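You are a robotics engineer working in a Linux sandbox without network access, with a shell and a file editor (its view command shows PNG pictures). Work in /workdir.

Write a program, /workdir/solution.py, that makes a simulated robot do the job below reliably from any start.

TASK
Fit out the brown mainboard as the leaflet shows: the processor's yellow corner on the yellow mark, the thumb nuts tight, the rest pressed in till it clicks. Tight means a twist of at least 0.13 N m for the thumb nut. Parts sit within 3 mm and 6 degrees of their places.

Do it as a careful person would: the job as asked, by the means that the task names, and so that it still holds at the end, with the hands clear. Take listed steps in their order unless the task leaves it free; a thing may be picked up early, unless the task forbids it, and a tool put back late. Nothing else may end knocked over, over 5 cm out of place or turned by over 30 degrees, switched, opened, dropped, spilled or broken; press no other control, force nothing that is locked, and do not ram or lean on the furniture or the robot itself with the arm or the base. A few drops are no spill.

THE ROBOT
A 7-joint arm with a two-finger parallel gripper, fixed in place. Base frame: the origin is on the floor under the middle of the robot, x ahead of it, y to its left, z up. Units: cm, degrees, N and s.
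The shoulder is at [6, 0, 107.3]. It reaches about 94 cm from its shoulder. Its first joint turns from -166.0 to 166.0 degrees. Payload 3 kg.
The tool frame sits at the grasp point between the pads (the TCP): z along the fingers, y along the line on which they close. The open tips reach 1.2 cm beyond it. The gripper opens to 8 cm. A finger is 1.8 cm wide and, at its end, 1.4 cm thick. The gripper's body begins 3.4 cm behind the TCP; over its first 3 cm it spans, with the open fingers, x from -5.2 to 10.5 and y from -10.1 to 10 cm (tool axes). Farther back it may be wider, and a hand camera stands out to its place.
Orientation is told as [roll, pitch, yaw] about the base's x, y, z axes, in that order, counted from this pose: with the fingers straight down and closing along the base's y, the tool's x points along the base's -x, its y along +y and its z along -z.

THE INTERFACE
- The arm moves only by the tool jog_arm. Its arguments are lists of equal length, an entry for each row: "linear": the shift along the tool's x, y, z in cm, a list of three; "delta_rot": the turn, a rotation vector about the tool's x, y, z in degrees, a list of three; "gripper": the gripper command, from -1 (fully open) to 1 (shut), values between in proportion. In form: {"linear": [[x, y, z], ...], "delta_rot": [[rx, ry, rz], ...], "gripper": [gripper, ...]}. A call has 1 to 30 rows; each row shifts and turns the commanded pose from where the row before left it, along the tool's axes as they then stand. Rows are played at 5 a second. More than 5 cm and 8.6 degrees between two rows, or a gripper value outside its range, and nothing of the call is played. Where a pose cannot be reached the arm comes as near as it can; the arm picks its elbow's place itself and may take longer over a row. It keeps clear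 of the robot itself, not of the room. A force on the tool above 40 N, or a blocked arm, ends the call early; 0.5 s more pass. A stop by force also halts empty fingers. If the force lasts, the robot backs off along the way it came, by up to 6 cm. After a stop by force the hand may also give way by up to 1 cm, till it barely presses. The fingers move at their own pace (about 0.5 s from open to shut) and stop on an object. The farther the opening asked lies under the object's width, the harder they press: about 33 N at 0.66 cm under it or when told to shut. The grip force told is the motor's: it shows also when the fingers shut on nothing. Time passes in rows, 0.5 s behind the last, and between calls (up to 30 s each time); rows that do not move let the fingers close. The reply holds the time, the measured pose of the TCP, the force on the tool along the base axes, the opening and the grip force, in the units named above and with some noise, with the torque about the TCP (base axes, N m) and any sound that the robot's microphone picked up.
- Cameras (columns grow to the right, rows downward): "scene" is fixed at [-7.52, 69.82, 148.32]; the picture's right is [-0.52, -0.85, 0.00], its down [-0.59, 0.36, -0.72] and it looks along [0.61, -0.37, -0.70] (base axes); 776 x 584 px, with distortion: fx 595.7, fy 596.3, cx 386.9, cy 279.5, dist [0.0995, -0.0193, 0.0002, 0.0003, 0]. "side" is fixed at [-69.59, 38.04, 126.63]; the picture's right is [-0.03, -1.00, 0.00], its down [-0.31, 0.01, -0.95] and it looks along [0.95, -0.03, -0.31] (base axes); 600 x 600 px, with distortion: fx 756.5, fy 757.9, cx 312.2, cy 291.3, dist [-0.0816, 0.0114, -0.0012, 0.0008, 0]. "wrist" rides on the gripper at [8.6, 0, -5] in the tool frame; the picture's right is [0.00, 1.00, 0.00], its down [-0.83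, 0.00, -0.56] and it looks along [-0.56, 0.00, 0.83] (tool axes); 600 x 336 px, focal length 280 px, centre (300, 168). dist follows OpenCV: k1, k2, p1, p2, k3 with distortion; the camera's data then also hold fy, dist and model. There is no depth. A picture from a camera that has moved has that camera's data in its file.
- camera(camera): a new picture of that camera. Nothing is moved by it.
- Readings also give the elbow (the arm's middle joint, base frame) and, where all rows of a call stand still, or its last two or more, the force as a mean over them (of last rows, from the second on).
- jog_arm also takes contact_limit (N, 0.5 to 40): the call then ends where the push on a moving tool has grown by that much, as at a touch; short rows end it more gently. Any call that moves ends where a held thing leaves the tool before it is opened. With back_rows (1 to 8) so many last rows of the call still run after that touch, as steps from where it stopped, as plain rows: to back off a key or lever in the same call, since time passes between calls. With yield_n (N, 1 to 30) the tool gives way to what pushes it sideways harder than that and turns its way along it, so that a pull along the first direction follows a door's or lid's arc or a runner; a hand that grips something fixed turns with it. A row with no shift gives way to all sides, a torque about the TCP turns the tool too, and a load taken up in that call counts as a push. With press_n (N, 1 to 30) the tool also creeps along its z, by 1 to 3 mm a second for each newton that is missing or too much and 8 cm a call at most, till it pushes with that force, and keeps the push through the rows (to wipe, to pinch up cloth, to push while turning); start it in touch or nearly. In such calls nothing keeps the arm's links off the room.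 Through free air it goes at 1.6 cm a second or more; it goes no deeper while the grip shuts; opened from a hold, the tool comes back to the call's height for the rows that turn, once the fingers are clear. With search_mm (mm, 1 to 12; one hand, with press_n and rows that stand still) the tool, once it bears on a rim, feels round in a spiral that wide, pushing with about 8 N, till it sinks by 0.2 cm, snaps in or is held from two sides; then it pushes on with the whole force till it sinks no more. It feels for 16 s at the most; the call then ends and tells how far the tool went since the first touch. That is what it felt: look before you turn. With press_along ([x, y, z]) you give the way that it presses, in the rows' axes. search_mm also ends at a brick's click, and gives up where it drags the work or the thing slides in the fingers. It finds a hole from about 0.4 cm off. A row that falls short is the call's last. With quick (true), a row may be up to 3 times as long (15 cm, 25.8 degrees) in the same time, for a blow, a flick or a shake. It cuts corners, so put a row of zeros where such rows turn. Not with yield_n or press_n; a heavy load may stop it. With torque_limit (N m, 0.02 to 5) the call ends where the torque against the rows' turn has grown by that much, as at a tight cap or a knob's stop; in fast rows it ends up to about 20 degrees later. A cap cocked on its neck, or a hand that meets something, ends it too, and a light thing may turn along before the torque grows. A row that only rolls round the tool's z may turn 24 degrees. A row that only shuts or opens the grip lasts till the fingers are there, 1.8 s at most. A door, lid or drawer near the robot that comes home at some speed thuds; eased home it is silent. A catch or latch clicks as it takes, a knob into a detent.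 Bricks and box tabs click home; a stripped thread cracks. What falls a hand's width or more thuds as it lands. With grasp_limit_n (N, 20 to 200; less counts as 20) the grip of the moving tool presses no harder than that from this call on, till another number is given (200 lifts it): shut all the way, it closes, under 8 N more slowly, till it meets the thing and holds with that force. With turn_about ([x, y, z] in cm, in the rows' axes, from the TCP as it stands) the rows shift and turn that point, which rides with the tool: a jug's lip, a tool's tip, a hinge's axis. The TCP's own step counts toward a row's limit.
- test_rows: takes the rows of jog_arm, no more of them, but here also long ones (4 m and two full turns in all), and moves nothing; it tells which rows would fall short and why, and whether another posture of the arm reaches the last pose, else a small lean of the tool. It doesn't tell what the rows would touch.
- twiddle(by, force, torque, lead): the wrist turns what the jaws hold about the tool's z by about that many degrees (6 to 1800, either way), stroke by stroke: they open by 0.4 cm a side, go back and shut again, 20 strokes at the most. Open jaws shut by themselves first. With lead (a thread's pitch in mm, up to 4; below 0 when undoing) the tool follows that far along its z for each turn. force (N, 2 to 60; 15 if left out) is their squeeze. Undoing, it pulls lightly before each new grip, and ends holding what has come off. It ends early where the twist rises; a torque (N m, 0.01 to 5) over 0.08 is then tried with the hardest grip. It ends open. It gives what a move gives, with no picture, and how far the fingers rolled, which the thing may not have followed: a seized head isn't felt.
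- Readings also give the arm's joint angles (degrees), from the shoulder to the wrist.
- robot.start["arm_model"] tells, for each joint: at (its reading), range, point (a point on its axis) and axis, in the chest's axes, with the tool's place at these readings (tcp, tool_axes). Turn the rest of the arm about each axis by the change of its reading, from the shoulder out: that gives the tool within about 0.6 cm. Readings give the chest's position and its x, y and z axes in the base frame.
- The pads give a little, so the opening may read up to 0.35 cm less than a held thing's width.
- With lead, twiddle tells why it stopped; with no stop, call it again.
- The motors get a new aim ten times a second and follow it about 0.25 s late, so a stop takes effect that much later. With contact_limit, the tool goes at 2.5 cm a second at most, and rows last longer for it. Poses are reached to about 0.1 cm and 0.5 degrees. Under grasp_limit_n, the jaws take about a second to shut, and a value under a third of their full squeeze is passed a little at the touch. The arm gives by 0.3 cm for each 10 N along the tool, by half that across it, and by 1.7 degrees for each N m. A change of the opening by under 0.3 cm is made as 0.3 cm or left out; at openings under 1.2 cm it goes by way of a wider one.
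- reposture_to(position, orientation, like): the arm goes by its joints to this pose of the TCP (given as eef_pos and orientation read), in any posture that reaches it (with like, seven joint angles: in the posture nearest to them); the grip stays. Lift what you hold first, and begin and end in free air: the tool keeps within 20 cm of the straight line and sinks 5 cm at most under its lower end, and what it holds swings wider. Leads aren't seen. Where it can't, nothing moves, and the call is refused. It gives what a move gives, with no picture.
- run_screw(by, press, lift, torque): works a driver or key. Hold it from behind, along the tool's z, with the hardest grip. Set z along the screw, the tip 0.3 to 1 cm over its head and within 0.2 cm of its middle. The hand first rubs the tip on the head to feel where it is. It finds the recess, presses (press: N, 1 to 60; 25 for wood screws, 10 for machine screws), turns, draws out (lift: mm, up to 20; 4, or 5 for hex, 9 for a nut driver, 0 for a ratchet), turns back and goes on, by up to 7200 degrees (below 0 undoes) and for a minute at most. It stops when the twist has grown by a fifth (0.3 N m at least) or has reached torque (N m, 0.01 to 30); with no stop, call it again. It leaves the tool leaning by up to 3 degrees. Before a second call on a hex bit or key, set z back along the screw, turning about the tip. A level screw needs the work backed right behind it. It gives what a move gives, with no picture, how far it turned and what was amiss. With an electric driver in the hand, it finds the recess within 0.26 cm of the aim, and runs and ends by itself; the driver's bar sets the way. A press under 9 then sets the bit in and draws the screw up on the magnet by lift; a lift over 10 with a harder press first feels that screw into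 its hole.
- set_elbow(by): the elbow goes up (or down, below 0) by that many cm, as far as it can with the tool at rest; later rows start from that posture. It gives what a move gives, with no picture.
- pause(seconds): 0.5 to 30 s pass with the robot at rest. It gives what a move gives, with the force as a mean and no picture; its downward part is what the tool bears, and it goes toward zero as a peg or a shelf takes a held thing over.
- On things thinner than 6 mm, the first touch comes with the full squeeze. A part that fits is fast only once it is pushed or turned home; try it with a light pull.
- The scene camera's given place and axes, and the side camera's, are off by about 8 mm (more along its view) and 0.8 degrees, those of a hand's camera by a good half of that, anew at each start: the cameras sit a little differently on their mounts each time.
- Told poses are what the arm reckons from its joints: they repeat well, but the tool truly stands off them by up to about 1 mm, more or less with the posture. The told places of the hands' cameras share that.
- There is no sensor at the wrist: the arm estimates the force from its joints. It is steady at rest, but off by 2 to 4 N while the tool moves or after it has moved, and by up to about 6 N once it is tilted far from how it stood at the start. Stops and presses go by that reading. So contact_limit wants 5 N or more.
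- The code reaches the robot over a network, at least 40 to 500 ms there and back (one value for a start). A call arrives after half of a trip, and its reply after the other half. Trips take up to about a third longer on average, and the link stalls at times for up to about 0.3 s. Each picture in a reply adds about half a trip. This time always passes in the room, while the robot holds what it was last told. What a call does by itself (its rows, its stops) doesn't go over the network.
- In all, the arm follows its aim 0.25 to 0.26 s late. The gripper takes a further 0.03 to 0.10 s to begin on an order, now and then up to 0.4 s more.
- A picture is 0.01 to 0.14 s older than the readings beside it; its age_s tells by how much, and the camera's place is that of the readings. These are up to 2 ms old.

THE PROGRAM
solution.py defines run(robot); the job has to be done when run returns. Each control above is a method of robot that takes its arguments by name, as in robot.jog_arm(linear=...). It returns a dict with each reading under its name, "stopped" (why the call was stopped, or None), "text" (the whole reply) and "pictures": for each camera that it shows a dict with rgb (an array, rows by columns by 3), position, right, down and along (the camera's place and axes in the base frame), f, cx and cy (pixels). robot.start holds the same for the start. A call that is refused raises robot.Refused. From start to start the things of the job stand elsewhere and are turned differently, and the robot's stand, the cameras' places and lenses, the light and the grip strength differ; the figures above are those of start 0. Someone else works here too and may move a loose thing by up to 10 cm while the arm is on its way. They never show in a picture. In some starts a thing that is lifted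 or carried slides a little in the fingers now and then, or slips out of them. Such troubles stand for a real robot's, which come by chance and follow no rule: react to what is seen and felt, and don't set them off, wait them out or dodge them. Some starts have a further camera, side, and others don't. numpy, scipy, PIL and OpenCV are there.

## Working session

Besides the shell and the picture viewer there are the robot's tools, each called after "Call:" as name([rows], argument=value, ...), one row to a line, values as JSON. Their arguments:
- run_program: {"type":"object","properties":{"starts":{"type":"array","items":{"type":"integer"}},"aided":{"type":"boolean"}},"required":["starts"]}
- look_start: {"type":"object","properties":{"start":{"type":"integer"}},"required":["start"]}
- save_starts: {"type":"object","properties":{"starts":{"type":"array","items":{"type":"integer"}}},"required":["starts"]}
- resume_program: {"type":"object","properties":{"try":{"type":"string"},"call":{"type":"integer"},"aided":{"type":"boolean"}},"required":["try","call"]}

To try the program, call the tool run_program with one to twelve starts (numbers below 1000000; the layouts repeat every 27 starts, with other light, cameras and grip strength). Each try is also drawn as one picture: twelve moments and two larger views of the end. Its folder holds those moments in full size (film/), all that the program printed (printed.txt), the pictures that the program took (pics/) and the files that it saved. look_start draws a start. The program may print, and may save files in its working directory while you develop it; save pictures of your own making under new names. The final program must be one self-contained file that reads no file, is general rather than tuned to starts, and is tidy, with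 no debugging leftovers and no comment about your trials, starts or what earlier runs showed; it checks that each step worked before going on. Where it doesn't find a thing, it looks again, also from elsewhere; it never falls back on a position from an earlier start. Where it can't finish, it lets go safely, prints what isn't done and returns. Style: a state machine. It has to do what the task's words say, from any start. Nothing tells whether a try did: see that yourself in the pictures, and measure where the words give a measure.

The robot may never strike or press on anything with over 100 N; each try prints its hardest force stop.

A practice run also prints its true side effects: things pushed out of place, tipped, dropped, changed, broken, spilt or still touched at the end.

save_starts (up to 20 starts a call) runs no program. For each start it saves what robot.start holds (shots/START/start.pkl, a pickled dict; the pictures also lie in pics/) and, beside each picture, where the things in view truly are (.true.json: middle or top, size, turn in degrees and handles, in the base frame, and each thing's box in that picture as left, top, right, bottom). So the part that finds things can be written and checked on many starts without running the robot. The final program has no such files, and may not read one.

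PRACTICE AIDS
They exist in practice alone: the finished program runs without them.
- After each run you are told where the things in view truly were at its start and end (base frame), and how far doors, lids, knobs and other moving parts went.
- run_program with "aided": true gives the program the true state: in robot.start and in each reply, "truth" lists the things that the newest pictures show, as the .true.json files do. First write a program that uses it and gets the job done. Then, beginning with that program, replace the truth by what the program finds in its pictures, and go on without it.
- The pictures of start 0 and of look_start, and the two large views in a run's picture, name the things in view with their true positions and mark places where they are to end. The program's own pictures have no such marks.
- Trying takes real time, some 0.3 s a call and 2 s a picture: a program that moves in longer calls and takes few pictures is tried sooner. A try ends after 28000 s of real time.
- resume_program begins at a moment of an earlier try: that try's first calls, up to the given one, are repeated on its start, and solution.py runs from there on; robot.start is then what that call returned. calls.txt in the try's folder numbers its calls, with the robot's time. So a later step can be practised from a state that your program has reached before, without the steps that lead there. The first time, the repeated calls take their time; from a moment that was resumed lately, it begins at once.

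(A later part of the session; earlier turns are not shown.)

```bash
cd /workdir && cat src/f_find.py src/z_dev.py
```

```text
# ---------------------------------------------------------------------------------------------
# Finding the board and the parts
# ---------------------------------------------------------------------------------------------


def spot_board(view, middle, half, heights):
    """Level poses (base frame) at which the board's top view matches a picture, the likeliest first."""
    step = 0.5

    def features(rgb):
        light, hue = shade(rgb)
        return np.dstack([light, 2.0 * (hue[..., 0] - hue[..., 2])]).astype(np.float32)

    window = level_grid(10 * Z, 19, step / 2)[16:-16]
    depth, face = BOARD.cast(window.reshape(-1, 3), np.tile(-Z, (window[..., 0].size, 1)))
    colours = np.where(np.isfinite(depth)[:, None], np.array(list(COLOURS.values()))[BOARD.colours[face]], 105)
    template = cv2.GaussianBlur(features(colours.reshape(window.shape)), None, 1.6)[::2, ::2].copy()
    found = []
    for height, yaw in itertools.product(heights, range(0, 360, 5)):
        grid = level_grid(0 * Z, half, step) @ turn(Z * -yaw) + [*middle[:2], height]
        scores = cv2.matchTemplate(features(view.sample(view.project(grid))), template, cv2.TM_CCOEFF_NORMED)
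        _, score, _, (column, row) = cv2.minMaxLoc(scores)
        place = grid[row + template.shape[0] // 2, column + template.shape[1] // 2]
        found.append((score, pose(place, turn(Z * yaw))))
    kept = []
    for _, place in sorted(found, key=lambda entry: -entry[0])[:60]:
        if all(distance > 10 or angle > 20 for distance, angle in (gap(place, other) for other in kept)):
            kept.append(place)
    return kept


def white_balance(views):
    """The gains that make the mat beside the board a neutral grey of the brightness in COLOURS."""
    points = np.array([(side * x, y, MAT) for side in (1, -1) for x in np.arange(13.6, 17, 0.5) for y in range(-12, 12)])
    colours = np.concatenate([view.sample(view.project(points)[None])[0][view.clear(points)] for view in views])
    grey = colours.mean(1, keepdims=True)
    return np.median(grey / np.maximum(colours, 1), 0) * 100 / np.median(grey)


BENCH = (-56.0, 50.0, -18.0, 22.0)      # where the middle of a part may be
FLAT = [0.4, 0.4, 0.05, 0.3, 0.3, 5]    # how far a fit may move a part that rests flat, and any other
FREE = [0.5, 0.5, 0.5, 8, 8, 8]
DECOYS = SCENERY + HOLDERS + Boxes.of([(-13.1, 13.1, -12.3, 12.3, -0.7, 1.0), (-0.4, 9.2, 9.3, 11.3, 0, 2.9)])


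@dataclass
class Sighting:
    pose: np.ndarray
    flat: bool = False                  # it rests squarely on the ground or in a holder
    support: float = 0.0                # the share of its edges that the pictures bear out
    colour: float = 0.0                 # how far its colours agree, from -1 to 1
    merit: float = -1.0                 # for choosing between poses

    @property
    def sure(self):
        return self.support > 0.45 and self.support + 0.5 * self.colour > 0.7


class Search:
    """Looks for one kind of part in some views, leaving out what the known parts cover. With old
    views, which may show parts that have gone since, it keeps near a pose."""

    def __init__(self, kind, views, known, near=None):
        self.kind, self.views, self.blockers = kind, views, boxes_of(known, HOLDERS + SHEET)
        self.masks = [1.0 - (view.covered(boxes_of(known).grown(0.1)) | view.covered(view.fingers.grown(0.15)))
                      for view in views]
        if near is not None:
            around = kind.body.grown(1 + 0.5 * kind.radius).at(near)
            self.masks = [mask * view.covered(around) for mask, view in zip(self.masks, views)]
        self.trust = [1 - 0.6 * view.covered(DECOYS) for view in views]

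    def colour_score(self, poses, count, rough=False):
        """For each pose, the evidence summed over the surface that the views show, and that surface."""
        shape = self.kind.shape
        points, faces, area = shape.patches
        area, points, faces = area * max(len(points) / count, 1), points[:count], faces[:count]
        points, normals = (np.float32(p @ poses[:, :3, :3].transpose(0, 2, 1)) for p in (points, shape.normals[faces]))
        points += poses[:, None, :3, 3]
        score, shown = np.zeros((2, len(poses)))
        for view, mask, trust in zip(self.views, self.masks, self.trust):
            k = np.flatnonzero(view.inside(view.project(poses[:, :3, 3]), -120))
            pixels = view.project(points[k])
            weights = area * np.maximum(np.sum(unit(view.eye - points[k]) * normals[k], 2), 0) * view.inside(pixels, 0)
            column, row = np.moveaxis(np.clip(pixels + 0.5, 0, view.size - 1).astype(int), 2, 0)
            weights *= mask[row, column] * ~((points[k, :, 2] < MAT - 0.4) & (ground_height(view.on_level(pixels, MAT)) > TABLE))
            values = view.evidence[row, column, shape.colours[faces]]
            if rough:
                values = np.where(values > 0, values * trust[row, column], 0.6 * values)
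            score[k] += np.sum(weights * values, 1)
            shown[k] += weights.sum(1)
        return score, shown

    def rating(self, poses, count):
        """The colour score, less what speaks against a part's being there."""
        x, y = poses[:, :2, 3].T
        lift = np.minimum(self.kind.clearance(poses), 6)
        score = self.colour_score(poses, count, rough=True)[0]
        score -= np.abs(score) * (0.02 * np.abs(lift) + 0.15 * np.maximum(-0.15 - lift, 0))
        return np.where((BENCH[0] < x) & (x < BENCH[1]) & (BENCH[2] < y) & (y < BENCH[3]), score, -np.inf)

    def proposals(self, count, flat):
        """Poses on the ground that put one of the part's key colours on a pixel of that colour."""
        kind, out = self.kind, [np.zeros((0, 4, 4))]
        points, faces, _ = kind.shape.patches
        for key, (view, mask, trust) in itertools.product(kind.keys, zip(self.views, self.masks, self.trust)):
            chance = (np.maximum(view.evidence[..., NAMES.index(key)] - 0.4, 0) * mask * trust ** 2).ravel()
            n = int(min(count / len(kind.keys) / len(self.views), 20 * chance.sum()))
            if n:
                pixels = np.array(np.divmod(RANDOM.choice(len(chance), n, p=chance / chance.sum()), view.size[0])).T
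                axes = CUBE[RANDOM.integers(24, size=n)] if flat else Rotation.random(n, RANDOM).as_matrix()
                axes[:n // 4] = np.eye(3)
                axes = turn(Z * RANDOM.uniform(0, 360, (n, 1))) @ axes
                spots = RANDOM.choice(points[kind.shape.colours[faces] == NAMES.index(key)], n)
                spots = (axes @ spots[..., None])[..., 0]
                level, low = np.full(n, MAT), (kind.outline @ axes[:, 2].T).min(0)
                for _ in range(2):
                    places = view.on_level(pixels[:, ::-1], (level - low + spots[:, 2])[:, None]) - spots
                    level = ground_height(places)
                out.append(pose(places, axes))
        return np.concatenate(out)

    def distinct(self, poses, count, most, share=-1e6):
        """The best poses, down to a share of the top rating, leaving out those that are like a better one."""
        scores = self.rating(poses, count)
        order, kept = np.argsort(-scores)[:1500], []
        while len(order) and len(kept) < most and scores[order[0]] > share * (abs(scores.max()) + 1e-3):
            kept.append(order[0])
            twins = (poses[order[0]] @ self.kind.twins)[:, :3, :3].reshape(-1, 9)
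            cosine = ((poses[order, :3, :3].reshape(-1, 9) @ twins.T).max(1) - 1) / 2
            apart = np.linalg.norm(poses[order, :3, 3] - poses[order[0], :3, 3], axis=1)
            order = order[(apart > 0.35 * self.kind.radius) | (cosine < np.cos(np.radians(30)))]
        return poses[kept]

    def climb(self, poses, flat):
        """Moves each pose to where its colours agree best, by random steps whose spread follows the good ones."""
        free = np.repeat([0.4 + 0.1 * self.kind.radius, 16], 3) * ([1, 1, 0, 0, 0, 1] if flat else 1)
        tries, rounds = (16, 9) if flat else (36, 16)
        spread, each = np.tile(np.eye(6), (len(poses), 1, 1)), np.arange(len(poses))[:, None]
        for _ in range(rounds if len(poses) else 0):
            draws = RANDOM.normal(size=(len(poses), tries, 6)) @ np.linalg.cholesky(spread).transpose(0, 2, 1)
            draws[:, 0] = 0
            steps = draws * free
            turns = turn(steps[..., 3:].reshape(-1, 3)).reshape(-1, tries, 3, 3)
            tried = pose(poses[:, None, :3, 3] + steps[..., :3], turns @ poses[:, None, :3, :3])
            good = np.argsort(-self.rating(tried.reshape(-1, 4, 4), 160).reshape(-1, tries), 1)[:, :tries // 4]
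            poses, draws = tried[each[:, 0], good[:, 0]], draws[each, good]
            spread = 0.35 * spread + 0.5 * draws.transpose(0, 2, 1) @ draws / good.shape[1]
        return poses

    def candidates(self, flat, seeds):
        """The poses that suit the colours best, with those of the first one's other turns that do as well."""
        poses = self.climb(np.concatenate([self.distinct(self.proposals(5000, flat), 80, 16 if flat else 8), seeds]), flat)
        for first in self.distinct(poses, 600, 1):
            others = pose(first[:3, 3], first[:3, :3] @ CUBE)
            if flat:
                others = np.array([self.kind.resting(first[:3, 3], t[:3, :3], ground_height(first[:3, 3])) for t in others])
            poses = np.concatenate([poses, self.climb(self.distinct(others, 200, 12 if flat else 6), flat)])
        return self.distinct(poses, 600, 8 if flat else 5, 0.55)

    def fin_score(self, place):
        """From -1 to 1: whether the pictures show stripes on just those faces where the fins are seen."""
        shape, score, total = self.kind.shape, 0.0, 1e-6
        points, faces, _ = shape.patches
        points, normals = points[shape.finned[faces]], shape.normals[faces[shape.finned[faces]]]
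        points = points * (1 - 0.2 * (1 - np.abs(normals)))
        for view, normal in itertools.product(self.views, np.r_[np.eye(3), -np.eye(3)]):
            on_face = apply(place, points[normals @ normal > 0.9][:200])
            on_face = on_face[view.clear(on_face) & (self.blockers.cast(view.eye, on_face - view.eye) > 0.99)]
            sight = view.eye - place[:3, 3]
            facing = unit(sight) @ place[:3, :3] @ normal
            if len(on_face) > 10 and facing > 0.2:
                pairs = [[view.project(on_face + s * axis) for s in (0.08, -0.08)]
                         for axis in place[:3, :3].T[np.abs(normal) < 0.5]]
                across, along = (np.abs(np.subtract(*shade(view.sample(np.array(pair)))[0])).mean() for pair in pairs)
                stripes = (across - along) / (across + along + 0.08)
                pixels = np.linalg.norm(np.subtract(*pairs[0]), axis=1).mean()
                least = np.clip(0.35 * (pixels - 1.2), 0, 0.3) * (1 - 0.5 * abs(normal[1]))     # if there are fins
                weight = len(on_face) * facing / (sight @ sight)
                score += weight * (least - abs(stripes) if abs(normal[0]) > 0.5 or normal[2] < -0.5 else stripes - least)
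                total += weight
        return score / total

    def by_fins(self, place, doubt=0.03):
        """Of the poses in which the part has this outline, the one that suits the fins that are seen."""
        if not self.kind.shape.finned.any():
            return place
        alike = self.kind.alike
        scores = [self.fin_score(t) + 0.05 * t[2, 2] for t in place @ alike] + doubt * (np.trace(alike, 0, 1, 2) > 3.9)
        return place @ alike[np.argmax(scores)]

    def judge(self, place, flat, reaches):
        """Fits the part's edges from a pose, and tells how well all agrees there."""
        views = [view for view in self.views if view.inside(view.project(place[:3, 3]), -40)]
        views = sorted(views, key=lambda view: np.linalg.norm(view.eye - place[:3, 3]))[:4]
        if not views:
            return Sighting(place)
        fit = fit_edges(self.kind.shape, place, views, FLAT if flat else FREE, reaches=reaches, blockers=self.blockers)
        (score,), (shown,) = self.colour_score(fit.pose[None], 1500)
        support, colour = fit.support * fit.count / (fit.count + 3), score / (shown + 0.5)
        fins = self.fin_score(fit.pose) if self.kind.shape.finned.any() else 0.0
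        merit = support + 0.6 * colour + 0.5 * fins + 0.15 * np.log(shown + 0.5) + 0.12 * flat + 0.03 * place[2, 2]
        return Sighting(fit.pose, flat, support, colour, merit)

    def confirm(self, place, flat):
        """The best sighting at about a pose."""
        return max((self.judge(place, flat, reaches) for reaches in ((3, 2, 2), (6, 3, 2), (12, 6, 3, 2))),
                   key=lambda sighting: sighting.merit)

    def best(self, hints=()):
        """The likeliest sighting. Hints are sightings that may still hold."""
        flat = self.candidates(True, np.zeros((0, 4, 4)))
        free = self.candidates(False, np.concatenate([flat[:4], np.reshape([hint.pose for hint in hints], (-1, 4, 4))]))
        found = [self.confirm(hint.pose, hint.flat) for hint in hints]
        for sighting in found:
            sighting.merit += 0.12
        found += [self.judge(place, True, (6, 3, 2)) for place in flat]
        found += [self.judge(place, False, (8, 5, 3, 2)) for place in free]
        best = max(found, key=lambda sighting: sighting.merit + sighting.sure, default=Sighting(np.eye(4)))
        return dataclasses.replace(best, pose=self.by_fins(best.pose))


# ---- development only ----
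import pickle, time, traceback
np.set_printoptions(suppress=True, precision=2, linewidth=200)
DEV = dict(n=0, robot=None, t0=time.time(), job=None)
def fmt(a):
    if isinstance(a, Fit): return f"[sup {a.support:.2f} n {a.count} at {a.pose[:3,3]}]"
    if isinstance(a, Sighting): return f"[sup {a.support:.2f} col {a.colour:.2f} m {a.merit:.2f} {'flat' if a.flat else 'FREE'} {'' if a.sure else 'UNSURE'} at {a.pose[:3,3].round(1)} up {a.pose[2,:3].round(1)}]"
    if isinstance(a, Move):
        if not np.isfinite(a.cost): return 'NONE'
        f=lambda t:f"lean {angle_between(t[:3,2],-Z):.0f} yaw {(split_axes(t[:3,:3])[1]-90+180)%360-180:.0f}"
        return f"cost {a.cost:.1f} roll {a.roll} w {a.width:.1f} at {a.grasp[:3,3]} {f(a.tool)} -> {a.role} {a.end[:3,3].round(1)} {f(a.end@a.grasp)}"
    if isinstance(a, np.ndarray) and a.shape == (4, 4): return f"{a[:3,3]}r{rotvec(a[:3,:3]).round(1)}"
    if isinstance(a, float): return f"{a:.2f}"
    return str(a).replace('\n',' | ')
def overlay(shape,place,view,half=None,size=440,reach=2,blockers=None,gamma=.7):
    c=view.project(apply(place,shape.corners)); c=np.clip(c,-20,view.size+20); mid=(c.min(0)+c.max(0))/2
    half=half or max((c.max(0)-c.min(0))*[1,4/3])/2*1.15+25
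    sc=size/(2*half); A=np.array([[sc,0,size/2-sc*mid[0]],[0,sc,size*3/8-sc*mid[1]]])
    im=cv2.warpAffine((255*np.clip(view.image/200,0,1)**gamma).astype(np.uint8)[:,:,::-1],A,(size,size*3//4),flags=cv2.INTER_CUBIC)
    k,px,n,off,sco=trace_edges(shape,place,view,reach,blockers)
    good=(sco*np.exp(-.5*(off/.5)**2)).sum(1)>.12
    for p,g in zip(px@A[:,:2].T+A[:,2],good): cv2.circle(im,(int(p[0]*16),int(p[1]*16)),18,(0,255,0) if g else (0,0,255),-1,cv2.LINE_AA,4)
    return im
def log(*a, view=None, shape=None):
    a=list(a)
    if len(a)>2 and isinstance(a[1],(Fit,Sighting)) and isinstance(a[2],np.ndarray) and a[2].shape==(4,4):
        d=pose(a[1].pose[:3,3]-a[2][:3,3],a[1].pose[:3,:3]@a[2][:3,:3].T); a[2]='d '+fmt(d)
    r=DEV['robot']; tag=''
    if isinstance(view,list):
        view=[v for v in view if v.inside(v.project(a[1].pose[:3,3]))]; view=min(view,key=lambda v:np.linalg.norm(v.eye-a[1].pose[:3,3]),default=None)
        a.insert(2,DEV['job'].part.kind.name)
    if view is not None:
        DEV['n']+=1; tag=f"#{DEV['n']}"
        im=overlay(shape,a[1].pose,view); cv2.putText(im,f"{tag} {a[0]} {a[1].support:.2f}",(4,16),0,.55,(0,255,255),1,cv2.LINE_AA)
        cv2.imwrite(f"o{DEV['n']:03d}.jpg",im)
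    if r is None: print(*map(fmt,a)); return
    with open('log.txt','a') as f: print(f"{r.calls} t{r.clock:.0f}",tag,*map(fmt,a),file=f)
    if a[0]=='==' and a[1] in('choose','give_up','finish'):
        j=DEV['job']
        with open('states.pkl','ab') as f: pickle.dump(dict(call=r.calls,frame=j.arm.frame,mount=j.arm.mount,gains=j.arm.gains,board=j.board,opening=j.arm.opening,
            parts=[(p.kind.name,p.pose,p.flat,p.seat,p.done,p.moved_aside) for p in j.parts]),f)
class Spy:
    def __init__(s,r): s.r=r; s.start=r.start; s.Refused=r.Refused; s.calls=0; s.clock=0
    def __getattr__(s,name):
        def f(**k):
            try: o=getattr(s.r,name)(**k)
            except s.Refused as e: log('REFUSED',name,str(e)[:200]); raise
            s.calls+=1; s.clock=o.get('clock',s.clock)
            with open('replies.txt','a') as g: print(s.calls,name,{q:(v if q not in('linear','delta_rot','gripper') else len(v)) for q,v in k.items()},o['text'].replace('\n',' | ')[:1100],file=g)
            for line in o['text'].split('\n'):
                if line.startswith('heard') and line!='heard: snap' or line.startswith('stopped') and 'as much as was asked' not in line: log('!!',line[:160])
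            if name=='camera' and k['camera']=='wrist':
                d=dict(o['pictures']['wrist']); d.pop('rgb'); o2=DEV['job'].arm.reply; d.update(call=s.calls,width=o2['grip_width'],eef=o2['eef_pos'],ori=o2['orientation'])
                with open('cams.pkl','ab') as g: pickle.dump(d,g)
            return o
        return f
def run(robot):
    DEV['robot']=Spy(robot); DEV['job']=job=Job(DEV['robot'])
    try:
        if 'RESUME' in globals():
            R=RESUME; K={k.name:k for st in STEPS for k in st}; a=job.arm; A=lambda x:None if x is None else np.array(x)
            a.frame,a.mount,a.gains,job.board,a.opening=A(R['frame']),A(R['mount']),A(R['gains']),A(R['board']),R['opening']
            job.parts=[Part(K[n],A(p),flat=f,seat=s,done=d,moved_aside=m) for n,p,f,s,d,m in R['parts']]; DEV['robot'].calls=R['call']
            job.find_board=job.choose
        job.run()
    except Exception: print(traceback.format_exc())
    print('real',round(time.time()-DEV['t0']),'setbacks',[(p.kind.name,p.setbacks) for p in job.parts if p.setbacks])
```

```bash
cd /workdir && cat src/c_vision.py; cat dbg.py t28.py ed.py
```

```text
# ---------------------------------------------------------------------------------------------
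# Shapes and pictures
# ---------------------------------------------------------------------------------------------

# How the materials look once the grey mat is made neutral: red, green, blue.
COLOURS = {
    "black": (26, 26, 26), "brown": (50, 45, 42), "slate": (50, 51, 52), "metal": (115, 115, 115),
    "white": (150, 147, 140), "gold": (110, 86, 28), "orange": (120, 58, 22), "red": (100, 32, 29),
    "green": (36, 68, 42), "teal": (26, 62, 59), "blue": (44, 72, 110), "navy": (26, 30, 42),
}
NAMES = list(COLOURS)
UNKNOWN = -1


def shade(rgb):
    """Log brightness, and the log colour that is left without it."""
    logs = np.log(np.maximum(rgb, 0) + np.float32(8))
    light = logs.mean(-1)
    return light, logs - light[..., None]


LIGHTS, HUES = shade(np.array(list(COLOURS.values()), np.float32))
VIVID = np.linalg.norm(HUES, axis=1) > 0.33


def likeness(hue, colour):
    """From 0 to 1: how well log colours suit the materials with these numbers, whatever the light."""
    size = np.linalg.norm(HUES[colour], axis=-1)
    total = np.sum(hue * hue, -1)
    along = np.sum(hue * HUES[colour], -1) / np.maximum(size, 1e-3)
    across = np.maximum(total - along ** 2, 0) / (0.04 + 0.22 * np.maximum(along, 0)) ** 2
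    vivid = np.clip((along + 0.02) / (0.05 + 0.2 * size ** 2) - 1, 0, 1) * np.exp(-across / 2)
    return np.where(VIVID[colour], vivid, np.exp(-total / 0.1))


@dataclass
class Solid:
    """A convex body between two polygons. A "plain" one shows all its edges, a "finned" one (fins up,
    along y) only its outline, and a "vague" one none."""
    lower: np.ndarray
    upper: np.ndarray
    colour: str
    finish: str = "plain"

    def at(self, t):
        return Solid(apply(t, self.lower), apply(t, self.upper), self.colour, self.finish)


def prism(outline, z0, z1, *look):
    return Solid(*(np.c_[outline, np.full(len(outline), z)] for z in (z0, z1)), *look)


def block(x0, x1, y0, y1, z0, z1, *look):
    return prism([(x0, y0), (x1, y0), (x1, y1), (x0, y1)], z0, z1, *look)


def rod(x, y, radius, z0, z1, *look):
    angles = np.linspace(0, 2 * np.pi, 8 + 4 * int(radius / 0.25), endpoint=False)
    return prism(np.c_[x + radius * np.cos(angles), y + radius * np.sin(angles)], z0, z1, *look)


class Shape:
    """Coloured solids, with points along their edges."""

    def __init__(self, solids, spacing=0.2):
        self.solids, self.faces, self.firsts = solids, [], []
        normals, colours, finned, edges = [], [], [], []
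        for solid in solids:
            low, up, first, n = solid.lower, solid.upper, len(self.faces), len(solid.lower)
            faces = [np.array([low[k - 1], low[k], up[k], up[k - 1]]) for k in range(n)] + [low, up]
            for face in faces:
                normal = unit(np.cross(face[1] - face[0], face[2] - face[1]))
                normals.append(normal * np.sign(normal @ (face.mean(0) - (low + up).mean(0) / 2)))
            for k in range(n if solid.finish != "vague" else 0):
                edges += [(low[k - 1], low[k], first + k, first + n), (up[k - 1], up[k], first + k, first + n + 1),
                          (low[k], up[k], first + k, first + (k + 1) % n)]
            self.firsts.append(first)
            self.faces += faces
            colours += [NAMES.index(solid.colour)] * len(faces)
            finned += [solid.finish == "finned"] * len(faces)
        self.normals, self.colours, self.finned = np.array(normals), np.array(colours), np.array(finned)
        self.offsets = np.array([n @ face[0] for n, face in zip(self.normals, self.faces)])
        self.corners = np.concatenate(self.faces)
        a, b, *sides = (np.array(column) for column in zip(*edges))
        counts = np.maximum(1, np.round(np.linalg.norm(b - a, axis=1) / spacing)).astype(int)
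        edge = np.repeat(np.arange(len(a)), counts)
        share = np.concatenate([(np.arange(n) + 0.5) / n for n in counts])[:, None]
        points = a[edge] + share * (b - a)[edge]
        bare = ~self.contains(points, -0.01)
        self.points, self.tangents = points[bare], unit(b - a)[edge][bare]
        self.sides = np.array(sides).T[edge][bare]
        self.sharp = (np.prod(self.normals[self.sides], 1).sum(1) < 0.6) & ~self.finned[self.sides[:, 0]]

    def contains(self, points, margin=0.0):
        return (np.maximum.reduceat(points @ self.normals.T - self.offsets, self.firsts, 1) < margin).any(1)

    def patches(self):
        """Points spread evenly over the bare surface, the faces that they lie on, and the area of each."""
        triangles = [(k, face[0], face[i - 1], face[i]) for k, face in enumerate(self.faces) for i in range(2, len(face))]
        face, a, b, c = (np.array(column) for column in zip(*triangles))
        areas = np.cumsum(np.linalg.norm(np.cross(b - a, c - a), axis=1) / 2)
        count = 3000
        k = np.searchsorted(areas, RANDOM.random(count) * areas[-1])
        s, t = np.sort(RANDOM.random((2, count, 1)), 0)
        points = a[k] * s + b[k] * (t - s) + c[k] * (1 - t)
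        bare = ~self.contains(points + 0.005 * self.normals[face[k]])
        return points[bare], face[k][bare], areas[-1] / count

    def cast(self, origins, rays):
        """For each ray, how many of its lengths away it first meets the shape, and which face."""
        slope = (rays @ self.normals.T + 1e-9).astype(np.float32)
        t = (self.offsets - origins @ self.normals.T).astype(np.float32) / slope
        entering = np.where(slope < 0, t, -np.inf)
        near = np.maximum.reduceat(entering, self.firsts, 1)
        far = np.minimum.reduceat(np.where(slope > 0, t, np.inf), self.firsts, 1)
        first = np.where((near < far) & (near > 0), near, np.inf).min(1)
        return first, np.argmax(entering == first[:, None], 1)


class View:
    """A picture, white-balanced, with its camera's pose."""

    def __init__(self, data, camera, gains=(1, 1, 1), fingers=None):
        self.image = data["rgb"].astype(np.float32) * np.array(gains, np.float32)
        self.pose, self.fingers = camera, fingers
        self.focus = np.array([data["f"], data.get("fy", data["f"])])
        self.centre = np.array([data["cx"], data["cy"]]) - 0.5
        self.distortion = data.get("dist")
        self.size = np.array(self.image.shape[1::-1])

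    @property
    def eye(self):
        return self.pose[:3, 3]

    def project(self, points):
        local = (points - self.eye) @ self.pose[:3, :3]
        flat = local[..., :2] / np.maximum(local[..., 2:], 1e-3)
        if self.distortion is not None:
            square = np.minimum(np.sum(flat * flat, -1, keepdims=True), 1)
            flat = flat * (1 + self.distortion[0] * square + self.distortion[1] * square ** 2)
        return flat * self.focus + self.centre

    def rays(self, pixels):
        flat = (pixels - self.centre) / self.focus
        return np.concatenate([flat, np.ones_like(flat[..., :1])], -1) @ self.pose[:3, :3].T

    def on_level(self, pixels, height):
        rays = self.rays(pixels)
        return self.eye + rays * (height - self.eye[2]) / np.minimum(rays[..., 2:], -1e-3)

    def inside(self, pixels, border=3):
        return np.all((pixels >= border) & (pixels <= self.size - 1 - border), -1)

    def sample(self, pixels, image=None):
        """The picture's values at a two-dimensional array of pixels."""
        return cv2.remap(self.image if image is None else image, pixels.astype(np.float32), None,
                         cv2.INTER_LINEAR, borderMode=cv2.BORDER_REPLICATE)

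    def covered(self, boxes):
        """Which pixels these boxes cover."""
        mask = np.zeros(self.image.shape[:2], np.uint8)
        for corners in boxes.corners().reshape(-1, 8, 3):
            if ((corners - self.eye) @ self.pose[:3, 2]).max() > 0:
                outline = cv2.convexHull(np.clip(self.project(corners), -1e6, 1e6).round().astype(np.int32))
                cv2.fillConvexPoly(mask, outline, 1)
        return mask > 0

    def evidence(self):
        """For each pixel and material, from -1 to 1: how it speaks for that material and against the ground."""
        light, hue = shade(cv2.GaussianBlur(self.image, None, 0.7))
        level = np.exp(light) - 8
        ground = cv2.resize(cv2.medianBlur(np.clip(level[::4, ::4], 0, 255).astype(np.uint8), 41), tuple(self.size))
        grain = np.sqrt(cv2.GaussianBlur((light - cv2.GaussianBlur(light, None, 1.5)) ** 2, None, 2.0))
        tinted = np.clip((np.linalg.norm(hue, axis=2) - 0.22) / 0.2, 0, 1)
        dark = np.clip((52 - level) / 20, -1, 1)
        bright = np.clip((light - np.log(ground + 8.0) - 0.05) / 0.2, -0.15, 0.7) + np.clip(grain / 0.06 - 0.5, 0, 0.7)
        maps = []
        for k, name in enumerate(NAMES):
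            if VIVID[k]:
                unclear = np.clip((16 - level) / 8, 0, 1) + np.clip((level - 150) / 40, 0, 0.8)
                maps.append(np.maximum(2 * likeness(hue, k) - 1, unclear - 1))
            elif name == "navy":
                blue = np.clip((hue[..., 2] - hue[..., 0] - 0.03) / 0.12, -0.3, 1)
                maps.append(np.clip((75 - level) / 40, -1.5, 0.5) + 0.8 * blue - 2 * tinted * (blue < 0.5))
            else:
                maps.append((np.minimum(bright, 1) if name in ("metal", "white") else 0.5 * dark) - 1.3 * tinted)
        return np.clip(np.dstack(maps), -1, 1).astype(np.float16)

    def clear(self, points):
        """Which points are in the picture and not behind a finger."""
        seen = self.inside(self.project(points))
        if self.fingers is not None:
            seen &= self.fingers.cast(self.eye, points - self.eye) > 1
        return seen


def level_grid(middle, half, step):
    """Points of a level square, as rows along y and columns along x."""
    line = np.arange(-half, half + step / 2, step)
    return np.dstack([*np.meshgrid(line, line), np.zeros((len(line),) * 2)]) + middle


def trace_edges(shape, place, view, reach, blockers=None):
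    """The shape's edge points that a view shows, their normals in the picture, and the three likeliest
    edges across each within `reach` pixels: their offsets and their scores."""
    eye = apply(inverse(place), view.eye)
    facing = (shape.normals @ eye > shape.offsets)[shape.sides]
    points = apply(place, shape.points)
    k = np.flatnonzero((facing[:, 0] != facing[:, 1]) | (facing[:, 0] & shape.sharp))
    k = k[view.clear(points[k])]
    if blockers is not None:
        k = k[blockers.cast(view.eye, points[k] - view.eye) > 0.995]
    k = k[shape.cast(eye, shape.points[k] - eye)[0] > 0.998]
    pixels = view.project(points[k])
    tangents = unit(view.project(points[k] + 0.05 * shape.tangents[k] @ place[:3, :3].T) - pixels)
    normals = tangents[:, ::-1] * [1, -1]
    beside = []
    for offset in (-2.0, -0.5, 0.5, 2.0):
        depth, face = shape.cast(eye, view.rays(pixels + offset * normals) @ place[:3, :3])
        beside.append((np.where(np.isfinite(depth), shape.colours[face], UNKNOWN), shape.normals[face]))
    (far_left, _), (left, left_normal), (right, right_normal), (far_right, _) = beside
    plain = (left == right) & ((left == UNKNOWN) | (np.sum(left_normal * right_normal, 1) > 0.8))
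    keep = ~plain & (left == far_left) & (right == far_right)
    k, pixels, tangents, normals, left, right = (a[keep] for a in (k, pixels, tangents, normals, left, right))
    if not len(k):
        return k, pixels, normals, np.zeros((0, 3)), np.zeros((0, 3))

    steps = np.arange(-reach - 2, reach + 2.1, 0.5)
    line = pixels[:, None] + steps[:, None] * normals[:, None]
    profile = sum(view.sample(line + along * tangents[:, None]) for along in (-1.2, 0, 1.2)) / 3
    slope = np.linalg.norm(profile[:, 4:-2] - profile[:, 2:-4], axis=2)
    before, here, after = slope[:, :-2], slope[:, 1:-1], slope[:, 2:]
    offsets = steps[4:-4] + 0.25 * (after - before) / np.maximum(2 * here - before - after, 1e-3)
    light, hue = shade(profile)
    rise = light[:, 7:-1] - light[:, 1:-7]
    contrast = np.sqrt(rise ** 2 + np.sum((hue[:, 7:-1] - hue[:, 1:-7]) ** 2, 2))
    scores = ((here >= before) & (here > after)) * contrast ** 2 / (contrast ** 2 + 0.15 ** 2)
    scores = scores * here / (here + 0.25 * here.max(1, keepdims=True) + 1e-3)
    for own, other, near, far in ((left, right, hue[:, :-8], hue[:, 8:]), (right, left, hue[:, 8:], hue[:, :-8])):
        known = (own != UNKNOWN)[:, None]
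        scores *= np.where(known, 0.25 + 0.75 * likeness(near, own[:, None]), 1)
        scores *= np.where(known & (VIVID[own] & (own != other))[:, None], 1 - 0.8 * likeness(far, own[:, None]), 1)
    expected = np.where((left != UNKNOWN) & (right != UNKNOWN), LIGHTS[right] - LIGHTS[left], 0)[:, None]
    scores *= np.where((np.abs(expected) > 0.7) & (expected * rise < 0), 0.1, 1)
    scores *= np.where(left == right, 0.5, 1)[:, None]
    best = np.argsort(-scores, 1)[:, :3]
    return k, pixels, normals, np.take_along_axis(offsets, best, 1), np.take_along_axis(scores, best, 1)


@dataclass
class Fit:
    pose: np.ndarray
    support: float                      # the share of the expected edge points that the pictures bear out
    count: int                          # how many were expected
    mount: np.ndarray                   # how the camera had to be moved on the hand


def fit_edges(shape, place, views, slack, axes=np.eye(3), reaches=(8, 4, 2), blockers=None):
    """Moves a shape till its edges lie on those in the pictures. `slack` tells how far it may be off
    along and about the given axes; six more numbers let the views' camera move on its mount too."""
    free = len(slack)
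    total, mount, support, count = np.zeros(12), np.eye(4), 0.0, 0
    stiffness = np.diag(1 / np.maximum(slack, 1e-4) ** 2)
    for reach in reaches:
        rates, offsets, scores = [], [], []
        for view in views:
            k, pixels, normals, found, score = trace_edges(shape, place, view, reach, blockers)
            points, moves = apply(place, shape.points[k]), []
            for rows, pivot in ((axes.T, place[:3, 3]), (-view.pose[:3, :3].T, view.eye))[:free // 6]:
                moves += [np.broadcast_to(a, points.shape) for a in rows]
                moves += [np.radians(np.cross(a, points - pivot)) for a in rows]
            rates.append(np.sum((view.project(points + 0.01 * np.array(moves)) - pixels) * normals, 2).T / 0.01)
            offsets.append(found)
            scores.append(score)
        rates, offsets, scores = (np.concatenate(a) for a in (rates, offsets, scores))
        change, count = np.zeros(12), len(rates)
        for spread in np.geomspace(0.6 * reach, max(0.2 * reach, 0.5), 12):
            weights = scores * np.exp(-0.5 * ((offsets - (rates @ change[:free])[:, None]) / spread) ** 2)
            support = float(np.minimum(weights.sum(1) / 0.25, 1).sum()) / max(count, 1)
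            weights /= (weights.sum(1, keepdims=True) + 0.15) * (1 + spread) ** 2
            change[:free] = np.linalg.solve(rates.T @ (rates * weights.sum(1, keepdims=True)) + stiffness,
                                            rates.T @ np.sum(weights * offsets, 1) - stiffness @ total[:free])
        total += change
        place = pose(place[:3, 3] + axes @ change[:3], turn(axes @ change[3:6]) @ place[:3, :3])
        nudge = pose(change[6:9], turn(change[9:]))
        mount = mount @ nudge
        for view in views:
            view.pose = view.pose @ nudge
    return Fit(place, support, count, mount)
"""helpers: load a job from a states.pkl entry"""
import sys,os,pickle
exec(compile(open('/workdir/solution.py').read(),'solution.py','exec'))
K={k.name:k for k in KINDS}
def loadall(f):
    out=[]
    with open(f,'rb') as g:
        while True:
            try: out.append(pickle.load(g))
            except EOFError: return out
class Still:
    class Refused(Exception): pass
    def __init__(s,S): s.start=pickle.load(open(f'/workdir/shots/{S%27}/start.pkl','rb'))
def job_at(d,S,call):
    R=min(loadall(d+'/states.pkl'),key=lambda r:abs(r['call']-call)); job=Job(Still(S)); a=job.arm
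    if os.path.exists(f'/workdir/shots/{S}/start.pkl'): a.kinematics=Kinematics(pickle.load(open(f'/workdir/shots/{S}/start.pkl','rb')))
    a.frame,a.mount,a.gains,job.board,a.opening=R['frame'],R['mount'],R['gains'],R['board'],R['opening']
    job.parts=[Part(K[n],p,flat=f,seat=s,done=d,moved_aside=m) for n,p,f,s,d,m in R['parts']]; DEV['job']=job
    return job
def put(arm,T):
    T=arm.frame@T; j=arm.kinematics.solve(T[None])[0][0]
    arm.reply=dict(arm.reply,**{'eef_pos':T[:3,3].tolist(),'orientation':Rotation.from_matrix(T[:3,:3]@DOWN.T).as_euler('xyz',True).tolist(),'joint angles':j.tolist()})
def views_of(d):
    R=loadall(d+'/states.pkl')[0]; out={}; import glob,json
    files={}
    for f in sorted(glob.glob(d+'/pics/*_wrist.json')):
        files[tuple(np.round(json.load(open(f))['position'],2))]=f[:-4]+'png'
    for c in loadall(d+'/cams.pkl'):
        key=min(files,key=lambda k:np.linalg.norm(np.array(k)-c['position'])); f=f"{d}/pics/{c['call']:03d}_wrist.png"
        if not os.path.exists(f): f=files[key]
        c=dict(c,rgb=cv2.imread(f)[:,:,::-1]); C=inverse(R['frame'])@told_pose(c); tool=C@inverse(CAMERA_MOUNT)
        out[c['call']]=View(c,C@R['mount'],R['gains'],finger_boxes(c['width']).grown(.1).at(tool)); out[c['call']].tool=tool; out[c['call']].width=c['width']
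    return out
def crop(v,p,half=11,W=400):
    c=v.project(np.array(p,float)); h=half*280/np.linalg.norm(v.eye-p); sc=W/2/h; A=np.array([[sc,0,W/2-sc*c[0]],[0,sc,W*3/8-sc*c[1]]])
    return cv2.warpAffine((255*np.clip(v.image/200,0,1)**.7).astype(np.uint8)[:,:,::-1],A,(W,W*3//4),flags=cv2.INTER_CUBIC)
def sheet(ims,cols=3,f='view/m.jpg'):
    ims=list(ims)
    while len(ims)%cols: ims.append(ims[0]*0)
    cv2.imwrite(f,np.vstack([np.hstack(ims[i:i+cols]) for i in range(0,len(ims),cols)]))
from dbg import *
import glob
want=sys.argv[3:] 
for d in sorted(glob.glob('runs/01[5-9]_*')+glob.glob('runs/0[2-9]?_*'))[int(sys.argv[1])::int(sys.argv[2])]:
    S=int(d.split('start')[1]); V=views_of(d); job=job_at(d,S,0); ref=[p.pose for p in job.parts]
    L=open(d+'/log.txt').read().split('\n'); a=int([l for l in L if '== survey' in l][0].split()[0]); b=int([l for l in L if ' sight ' in l][0].split()[0])
    sv=[V[c] for c in V if a<c<=b]; out=[]
    for p in job.parts:
        if not want or any(w in p.kind.name for w in want): p.pose=None
    for job.part in sorted(job.parts,key=lambda p:EASIEST_FIRST.index(p.kind)):
        if job.part.pose is not None: continue
        k=job.part.kind; free=[Sighting(pose(h),True) for h in k.holders if all(o.pose is None or o.kind is not k or gap(pose(h),o.pose)[0]>1 for o in job.others)]
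        s=Search(k,sv,job.others).best(free); job.note(s,sv,False)
        g=[gap(k.nearest(s.pose,r),r) for p,r in zip(job.parts,ref) if p.kind is k and r is not None]; g=min(g) if g else (9,9)
        if want or not s.sure or g[0]>.4 or g[1]>10: out.append(f"{k.name[:8]} {fmt(s)} d{g[0]:.1f}/{g[1]:.0f}")
    print(d[5:],*out,flush=True)
def sub(f,a,b):
    f='/workdir/src/'+f; s=open(f).read(); assert s.count(a)==1,(f,s.count(a),a); open(f,'w').write(s.replace(a,b))
```

```bash
cd /workdir && cat seq.sh ex.sh; for s in 39 40 42 49 51 34 29 53 45; do echo "--- $s"; sh seq.sh runs/016_start$s/log.txt; done
```

```text
#!/bin/sh
# compact state sequence of a log
grep " == " $1 | awk '{n=$5 $6; if(n!=p) printf "\n%s %s %s:", $1,$2,n; p=n; printf " %s",$4} END {print ""}' | sed 's/ approach take carry insert release/ OK/; s/ choose//g'
#!/bin/sh
# ex.sh run from to : log lines of calls from..to
awk -v a=$2 -v b=$3 '$1>=a && $1<=b' runs/$1/log.txt | grep -v " == \(choose\|take \|insert\|release\)" | sed 's/  */ /g; s/\[ /[/g; s/ \]/]/g' | cut -c1-${4:-190}
--- 39
 find_board calibrate survey
27 t58 networkcard:
27 t58 processor: OK
44 t117 squareheat: OK
65 t154 narrowheat: OK
88 t191 coincell: OK
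105 t221 bluedrive: OK
128 t259 finnedcooler: OK
144 t291 thumbnut: OK tighten approach take carry insert release tighten approach take carry insert release tighten approach take carry insert release tighten
286 t746 orangefan: approach take carry dropped search OK
327 t825 memorystick: OK approach take carry insert release
372 t898 graphicscard: examine search approach take carry set_down OK
421 t1025 networkcard: approach take carry set_down OK finish
--- 40
 find_board calibrate survey
27 t50 networkcard:
27 t50 processor: OK
44 t106 squareheat: OK
66 t140 narrowheat: OK
88 t174 coincell: approach take carry carry insert release
114 t210 bluedrive: OK
139 t244 finnedcooler: OK
157 t274 thumbnut: approach take carry carry insert release tighten OK tighten approach take carry insert release tighten approach take carry insert release tighten
301 t714 orangefan: OK
325 t748 memorystick: OK approach take carry insert release press
385 t833 graphicscard: OK
408 t869 networkcard: examine approach search approach take carry set_down OK finish
--- 42
 find_board calibrate survey
27 t52 networkcard:
27 t52 processor: OK
44 t107 squareheat: OK
64 t141 narrowheat: OK
85 t172 coincell: OK
103 t201 bluedrive: OK
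123 t233 finnedcooler: OK
140 t262 thumbnut: OK tighten approach take carry insert release tighten approach take carry insert release tighten approach take carry dropped search approach search approach take carry insert release tighten
319 t766 orangefan: OK
341 t799 memorystick: OK approach take carry insert release
383 t862 graphicscard: approach take search approach take carry carry insert release press search OK
477 t1038 networkcard: approach take carry set_down OK finish
--- 49
 find_board calibrate survey
27 t54 networkcard:
27 t54 processor: OK
45 t114 squareheat: OK
67 t147 narrowheat: examine OK
91 t193 bluedrive: OK
114 t230 coincell: make_room
118 t237 graphicscard: approach take carry set_down
133 t276 coincell: OK
155 t307 finnedcooler: OK
172 t338 thumbnut: OK tighten approach take carry insert release tighten approach take carry insert release tighten approach take carry insert release tighten
309 t774 orangefan: OK
332 t808 memorystick: OK approach take carry insert release
378 t877 graphicscard: approach take carry set_down OK
419 t958 networkcard: OK finish
--- 51
 find_board calibrate survey
27 t52 networkcard:
27 t52 processor: OK
45 t109 squareheat: OK
67 t142 narrowheat: OK
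90 t177 bluedrive: examine OK
117 t223 coincell: make_room
121 t230 graphicscard: approach take search
139 t276 coincell: make_room
139 t276 graphicscard: approach take carry set_down
154 t313 coincell: OK
174 t342 finnedcooler: approach take carry dropped search uncover
226 t449 networkcard: approach take carry set_down
242 t489 finnedcooler: search OK
290 t579 thumbnut: OK tighten approach take carry insert release tighten approach take carry insert release tighten approach take carry insert release tighten
434 t1014 orangefan: OK
457 t1046 memorystick: OK approach take carry insert release press
517 t1138 graphicscard: approach take carry set_down OK search approach take carry insert release
600 t1299 networkcard: approach take carry set_down OK finish
--- 34
 find_board calibrate survey
35 t103 networkcard:
35 t103 processor: OK
52 t134 squareheat: approach take carry dropped search OK
92 t206 narrowheat: OK
113 t239 coincell: OK
131 t264 bluedrive: OK
154 t300 finnedcooler: OK
173 t331 thumbnut: OK tighten approach take carry insert release tighten approach take carry insert release tighten search approach take carry insert release tighten
338 t801 orangefan: OK
361 t833 memorystick: approach take carry dropped search OK approach take carry insert release press
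441 t970 networkcard: OK
462 t1011 graphicscard: search approach take carry set_down OK finish
--- 29
 find_board calibrate survey
27 t57 networkcard:
27 t57 processor: OK
43 t115 squareheat: OK
65 t151 narrowheat: approach examine approach take carry set_down OK
107 t234 coincell: OK
125 t263 bluedrive: OK
149 t301 finnedcooler: OK
166 t332 thumbnut: OK tighten approach take carry insert release tighten approach take carry insert release tighten approach take carry insert release tighten
305 t779 orangefan: OK
327 t815 memorystick: OK approach take carry insert release
370 t884 graphicscard: OK
391 t921 networkcard: OK finish
--- 53
 find_board calibrate survey
27 t52 networkcard:
27 t52 processor: OK
43 t107 squareheat: OK
64 t140 narrowheat: OK
84 t168 coincell: OK
102 t196 bluedrive: OK
124 t228 finnedcooler: OK
142 t258 thumbnut: OK tighten approach take carry insert release tighten approach take carry insert release tighten approach take carry insert release tighten
283 t695 orangefan: OK
305 t728 memorystick: OK approach take carry insert release
352 t796 graphicscard: approach take carry set_down OK
389 t872 networkcard: OK finish
--- 45
 find_board calibrate survey
27 t52 networkcard:
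27 t52 processor: OK
45 t110 squareheat: OK
67 t149 narrowheat: OK
89 t183 coincell: OK
111 t216 bluedrive: OK
129 t247 finnedcooler: OK
147 t279 thumbnut: OK tighten approach take carry insert release tighten approach take carry insert release tighten examine make_room
258 t609 orangefan: approach search
271 t671 thumbnut: make_room
271 t671 orangefan: approach take carry set_down
286 t724 thumbnut: make_room give_up
```

```bash
cd /workdir && grep -h "twiddle" runs/016_start*/log.txt | cut -c1-200 | awk '{print $4,$5}' | sort | uniq -c; grep -h "twiddle" runs/016_start53/log.txt | cut -c1-250 | head -8; grep -h '!!' runs/016_start*/log.txt | cut -d' ' -f3- | cut -c1-90 | sort | uniq -c | sort -rn | head -20
```

```text
     70 0.14 True
     35 0.15 True
     35 0.16 True
174 t365  twiddle 0.16 True 0], [0.0, 1.0, 0.0], [0.0, 0.0, 1.0]] | fingers rolled: 41.0 | strokes: 2 | stopped: the twist at the wrist rose to the torque asked for
174 t365  twiddle 0.15 True 0], [0.0, 1.0, 0.0], [0.0, 0.0, 1.0]] | fingers rolled: 41.0 | strokes: 2 | stopped: the twist at the wrist rose to the torque asked for
174 t365  twiddle 0.14 True 0], [0.0, 1.0, 0.0], [0.0, 0.0, 1.0]] | fingers rolled: 41.0 | strokes: 2 | stopped: the twist at the wrist rose to the torque asked for
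174 t365  twiddle 0.14 True 0], [0.0, 1.0, 0.0], [0.0, 0.0, 1.0]] | fingers rolled: 41.0 | strokes: 2 | stopped: the twist at the wrist rose to the torque asked for
208 t470  twiddle 0.16 True 0], [0.0, 1.0, 0.0], [0.0, 0.0, 1.0]] | fingers rolled: 28.0 | strokes: 2 | stopped: the twist at the wrist rose to the torque asked for
208 t470  twiddle 0.15 True 0], [0.0, 1.0, 0.0], [0.0, 0.0, 1.0]] | fingers rolled: 28.0 | strokes: 2 | stopped: the twist at the wrist rose to the torque asked for
208 t470  twiddle 0.14 True 0], [0.0, 1.0, 0.0], [0.0, 0.0, 1.0]] | fingers rolled: 28.0 | strokes: 2 | stopped: the twist at the wrist rose to the torque asked for
208 t470  twiddle 0.14 True 0], [0.0, 1.0, 0.0], [0.0, 0.0, 1.0]] | fingers rolled: 28.0 | strokes: 2 | stopped: the twist at the wrist rose to the torque asked for
     35  !! stopped: the twist at the wrist rose to the torque asked for
      2  !! stopped in row 5: the held thing left the tool; the commanded pose is now the measured
      2  !! stopped in row 2: the held thing left the tool; the commanded pose is now the measured
      2  !! heard: thud, thud
      2  !! heard: thud
      1  !! stopped in row 8: the held thing left the tool; the commanded pose is now the measured
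      1  !! stopped in row 6: the held thing left the tool; the commanded pose is now the measured
      1  !! stopped in row 6: the force on the tool passed its limit at 40 N (the readings are fro
      1  !! stopped in row 4: the held thing left the tool; the commanded pose is now the measured
      1  !! stopped in row 2: the force on the tool passed its limit at 40 N (the readings are fro
```

```bash
cd /workdir && grep -n '!!' runs/016_start{39,45,42,51}/log.txt | grep -v twist | cut -c1-150; echo; sh ex.sh 016_start42 383 477 200
```

```text
runs/016_start39/log.txt:32:39 t111  !! stopped in row 6: the force on the tool passed its limit at 40 N (the readings are from after the stop); the c
runs/016_start39/log.txt:214:294 t763  !! heard: thud
runs/016_start39/log.txt:215:294 t763  !! stopped in row 8: the held thing left the tool; the commanded pose is now the measured one
runs/016_start45/log.txt:93:127 t244  !! stopped in row 2: the force on the tool passed its limit at 40 N (the readings are from after the stop); the 
runs/016_start42/log.txt:35:43 t107  !! stopped in row 2: the held thing left the tool; the commanded pose is now the measured one
runs/016_start42/log.txt:190:259 t603  !! heard: thud
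runs/016_start42/log.txt:191:259 t603  !! stopped in row 6: the held thing left the tool; the commanded pose is now the measured one
runs/016_start51/log.txt:134:181 t358  !! stopped in row 5: the held thing left the tool; the commanded pose is now the measured one

383 t862 plan graphics card cost 1.2 roll 0 w 1.6 at [0.02 3.08 0.26] lean 0 yaw 172 -> seat [-6.3 3.2 3.4] lean 0 yaw 0
383 t862 == approach graphics card
385 t866 #81 hover [sup 0.75 col 0.58 m 1.72 flat at [-20.5 3.1 1.8] up [0. 0. 1.]] d [0.39 -0.26 0.05]r[0.1 -0. 3.2]
385 t866 hover2 [sup 0.68 col 0.70 m 1.97 flat at [-20.9 3.4 1.8] up [0. 0. 1.]] d [-0.02 -0.01 0.03]r[-0.2 -0. -0.1]
386 t873 missed [0.25 -0.43 -3.68]r[0.2 -0. 1.7] [-2.12 -0.99 1.8]
387 t874 == search graphics card
393 t885 #82 sight [sup 0.84 col 0.54 m 2.05 flat at [-20.5 3.1 1.8] up [0. 0. 1.]] graphics card
397 t895 #83 sight [sup 0.86 col 0.53 m 2.27 flat at [-20.5 3.1 1.8] up [0. 0. 1.]] graphics card
397 t895 plan graphics card cost 1.3 roll 0 w 1.6 at [0.02 3.08 0.26] lean 0 yaw -4 -> seat [-6.3 3.2 3.4] lean 0 yaw -180
397 t895 == approach graphics card
399 t905 #84 hover [sup 0.79 col 0.49 m 1.68 flat at [-20.4 3.1 1.8] up [0. 0. 1.]] d [0.04 -0. 0.]r[0. 0.2 -0.3]
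399 t905 hover2 [sup 0.84 col 0.53 m 2.27 flat at [-20.5 3.1 1.8] up [0. 0. 1.]] d [0.01 -0.01 0.01]r[0. 0.3 -0.]
403 t918 shut 1.65 1.65 [-1.7 -0.71 1.7] [0.01 0.03 -0.06]r[0. 0.3 0.2]
404 t920 == carry graphics card
407 t927 #85 in hand [sup 0.88 n 64 at [-6.19 2.69 5.41]] d [0.08 -0.54 -0.49]r[0.4 0. -0.4] 1 0.62 1.65
407 t927 == carry graphics card
409 t929 #86 in hand [sup 0.68 n 88 at [-6.27 3.15 5.66]] d [0.01 0.01 -0.17]r[-0.2 0.1 -0.] 0 0.68 1.65
409 t929 #87 board [sup 0.76 n 518 at [0.12 -0.13 0.02]] d [0.12 -0.13 0.02]r[-0. -0. -0.4] 0.76 0.79
412 t934 lowered [-0.04 -0.01 0.12]r[0.4 -0.1 -0.5] [0.71 -2.26 2.7] False
424 t946 pushed [-0.03 -0.36 -0.41]r[1.3 -0.7 -0.5] [-0.06 -2.34 30.] False
430 t952 #88 board [sup 0.69 n 521 at [0.14 -0.1 0.04]] d [0.14 -0.1 0.04]r[-0. -0. -0.2] 0.69 0.71
430 t952 #89 sits [sup 0.48 n 291 at [-6.19 2.96 3.47]] d [-0.07 -0.17 -0.02]r[-1.5 -2.5 0.1]
430 t952 == press graphics card
441 t970 pressed [-0.24 0.33 -0.16]r[0.6 -0.9 -0.3] [-3.94 -3.4 33.] False
446 t974 == search graphics card
453 t988 #90 sight [sup 0.85 col 0.65 m 2.03 FREE at [-6.5 3.1 3.5] up [0.1 0.1 1.]] graphics card
457 t999 #91 sight [sup 0.85 col 0.63 m 2.21 FREE at [-6.5 3.1 3.5] up [0.1 0.1 1.]] graphics card
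457 t999 plan graphics card cost 1.1 roll 0 w 1.6 at [0.02 3.08 0.56] lean 9 yaw -0 -> seat [-6.3 3.2 3.4] lean 0 yaw 0
457 t999 == approach graphics card
459 t1008 #92 hover [sup 0.93 col 0.59 m 1.79 FREE at [-6.3 2.7 3.8] up [0.2 0.1 1.]] d [0.21 -0.38 0.33]r[-0.8 -5.5 -0.8]
459 t1008 hover2 [sup 0.86 col 0.63 m 2.23 FREE at [-6.5 3.1 3.5] up [0.1 0.1 1.]] d [-0. -0.01 0.03]r[0. 0.1 0.]
463 t1020 shut 1.65 1.65 [0.07 -0.78 1.2] [-0.03 -0.07 -0.03]r[-0.2 -0.1 0.3]
464 t1022 == carry graphics card
466 t1024 #93 in hand [sup 0.72 n 110 at [-6.34 3.24 5.92]] d [-0.02 0. 0.07]r[-0. -0. -0.5] 0 0.72 1.65
466 t1024 #94 board [sup 0.77 n 261 at [0.14 -0.11 0.03]] d [0.14 -0.11 0.03]r[-0. 0. -0.2] 0.77 0.86
469 t1029 lowered [0.01 -0. 0.04]r[-0.2 0.1 0.] [-0.42 -1.13 2.8] False
473 t1033 pushed [-0.05 0.01 -0.1]r[0. -0.2 0.] [-1.47 -3.89 16.3] True
477 t1038 plan network card cost 14.3 roll 0 w 2.4 at [-0.71 -0.59 0.82] lean 0 yaw 13 -> spot [-35. 5. -0.8] lean 0 yaw 30
477 t1038 == approach network card
```

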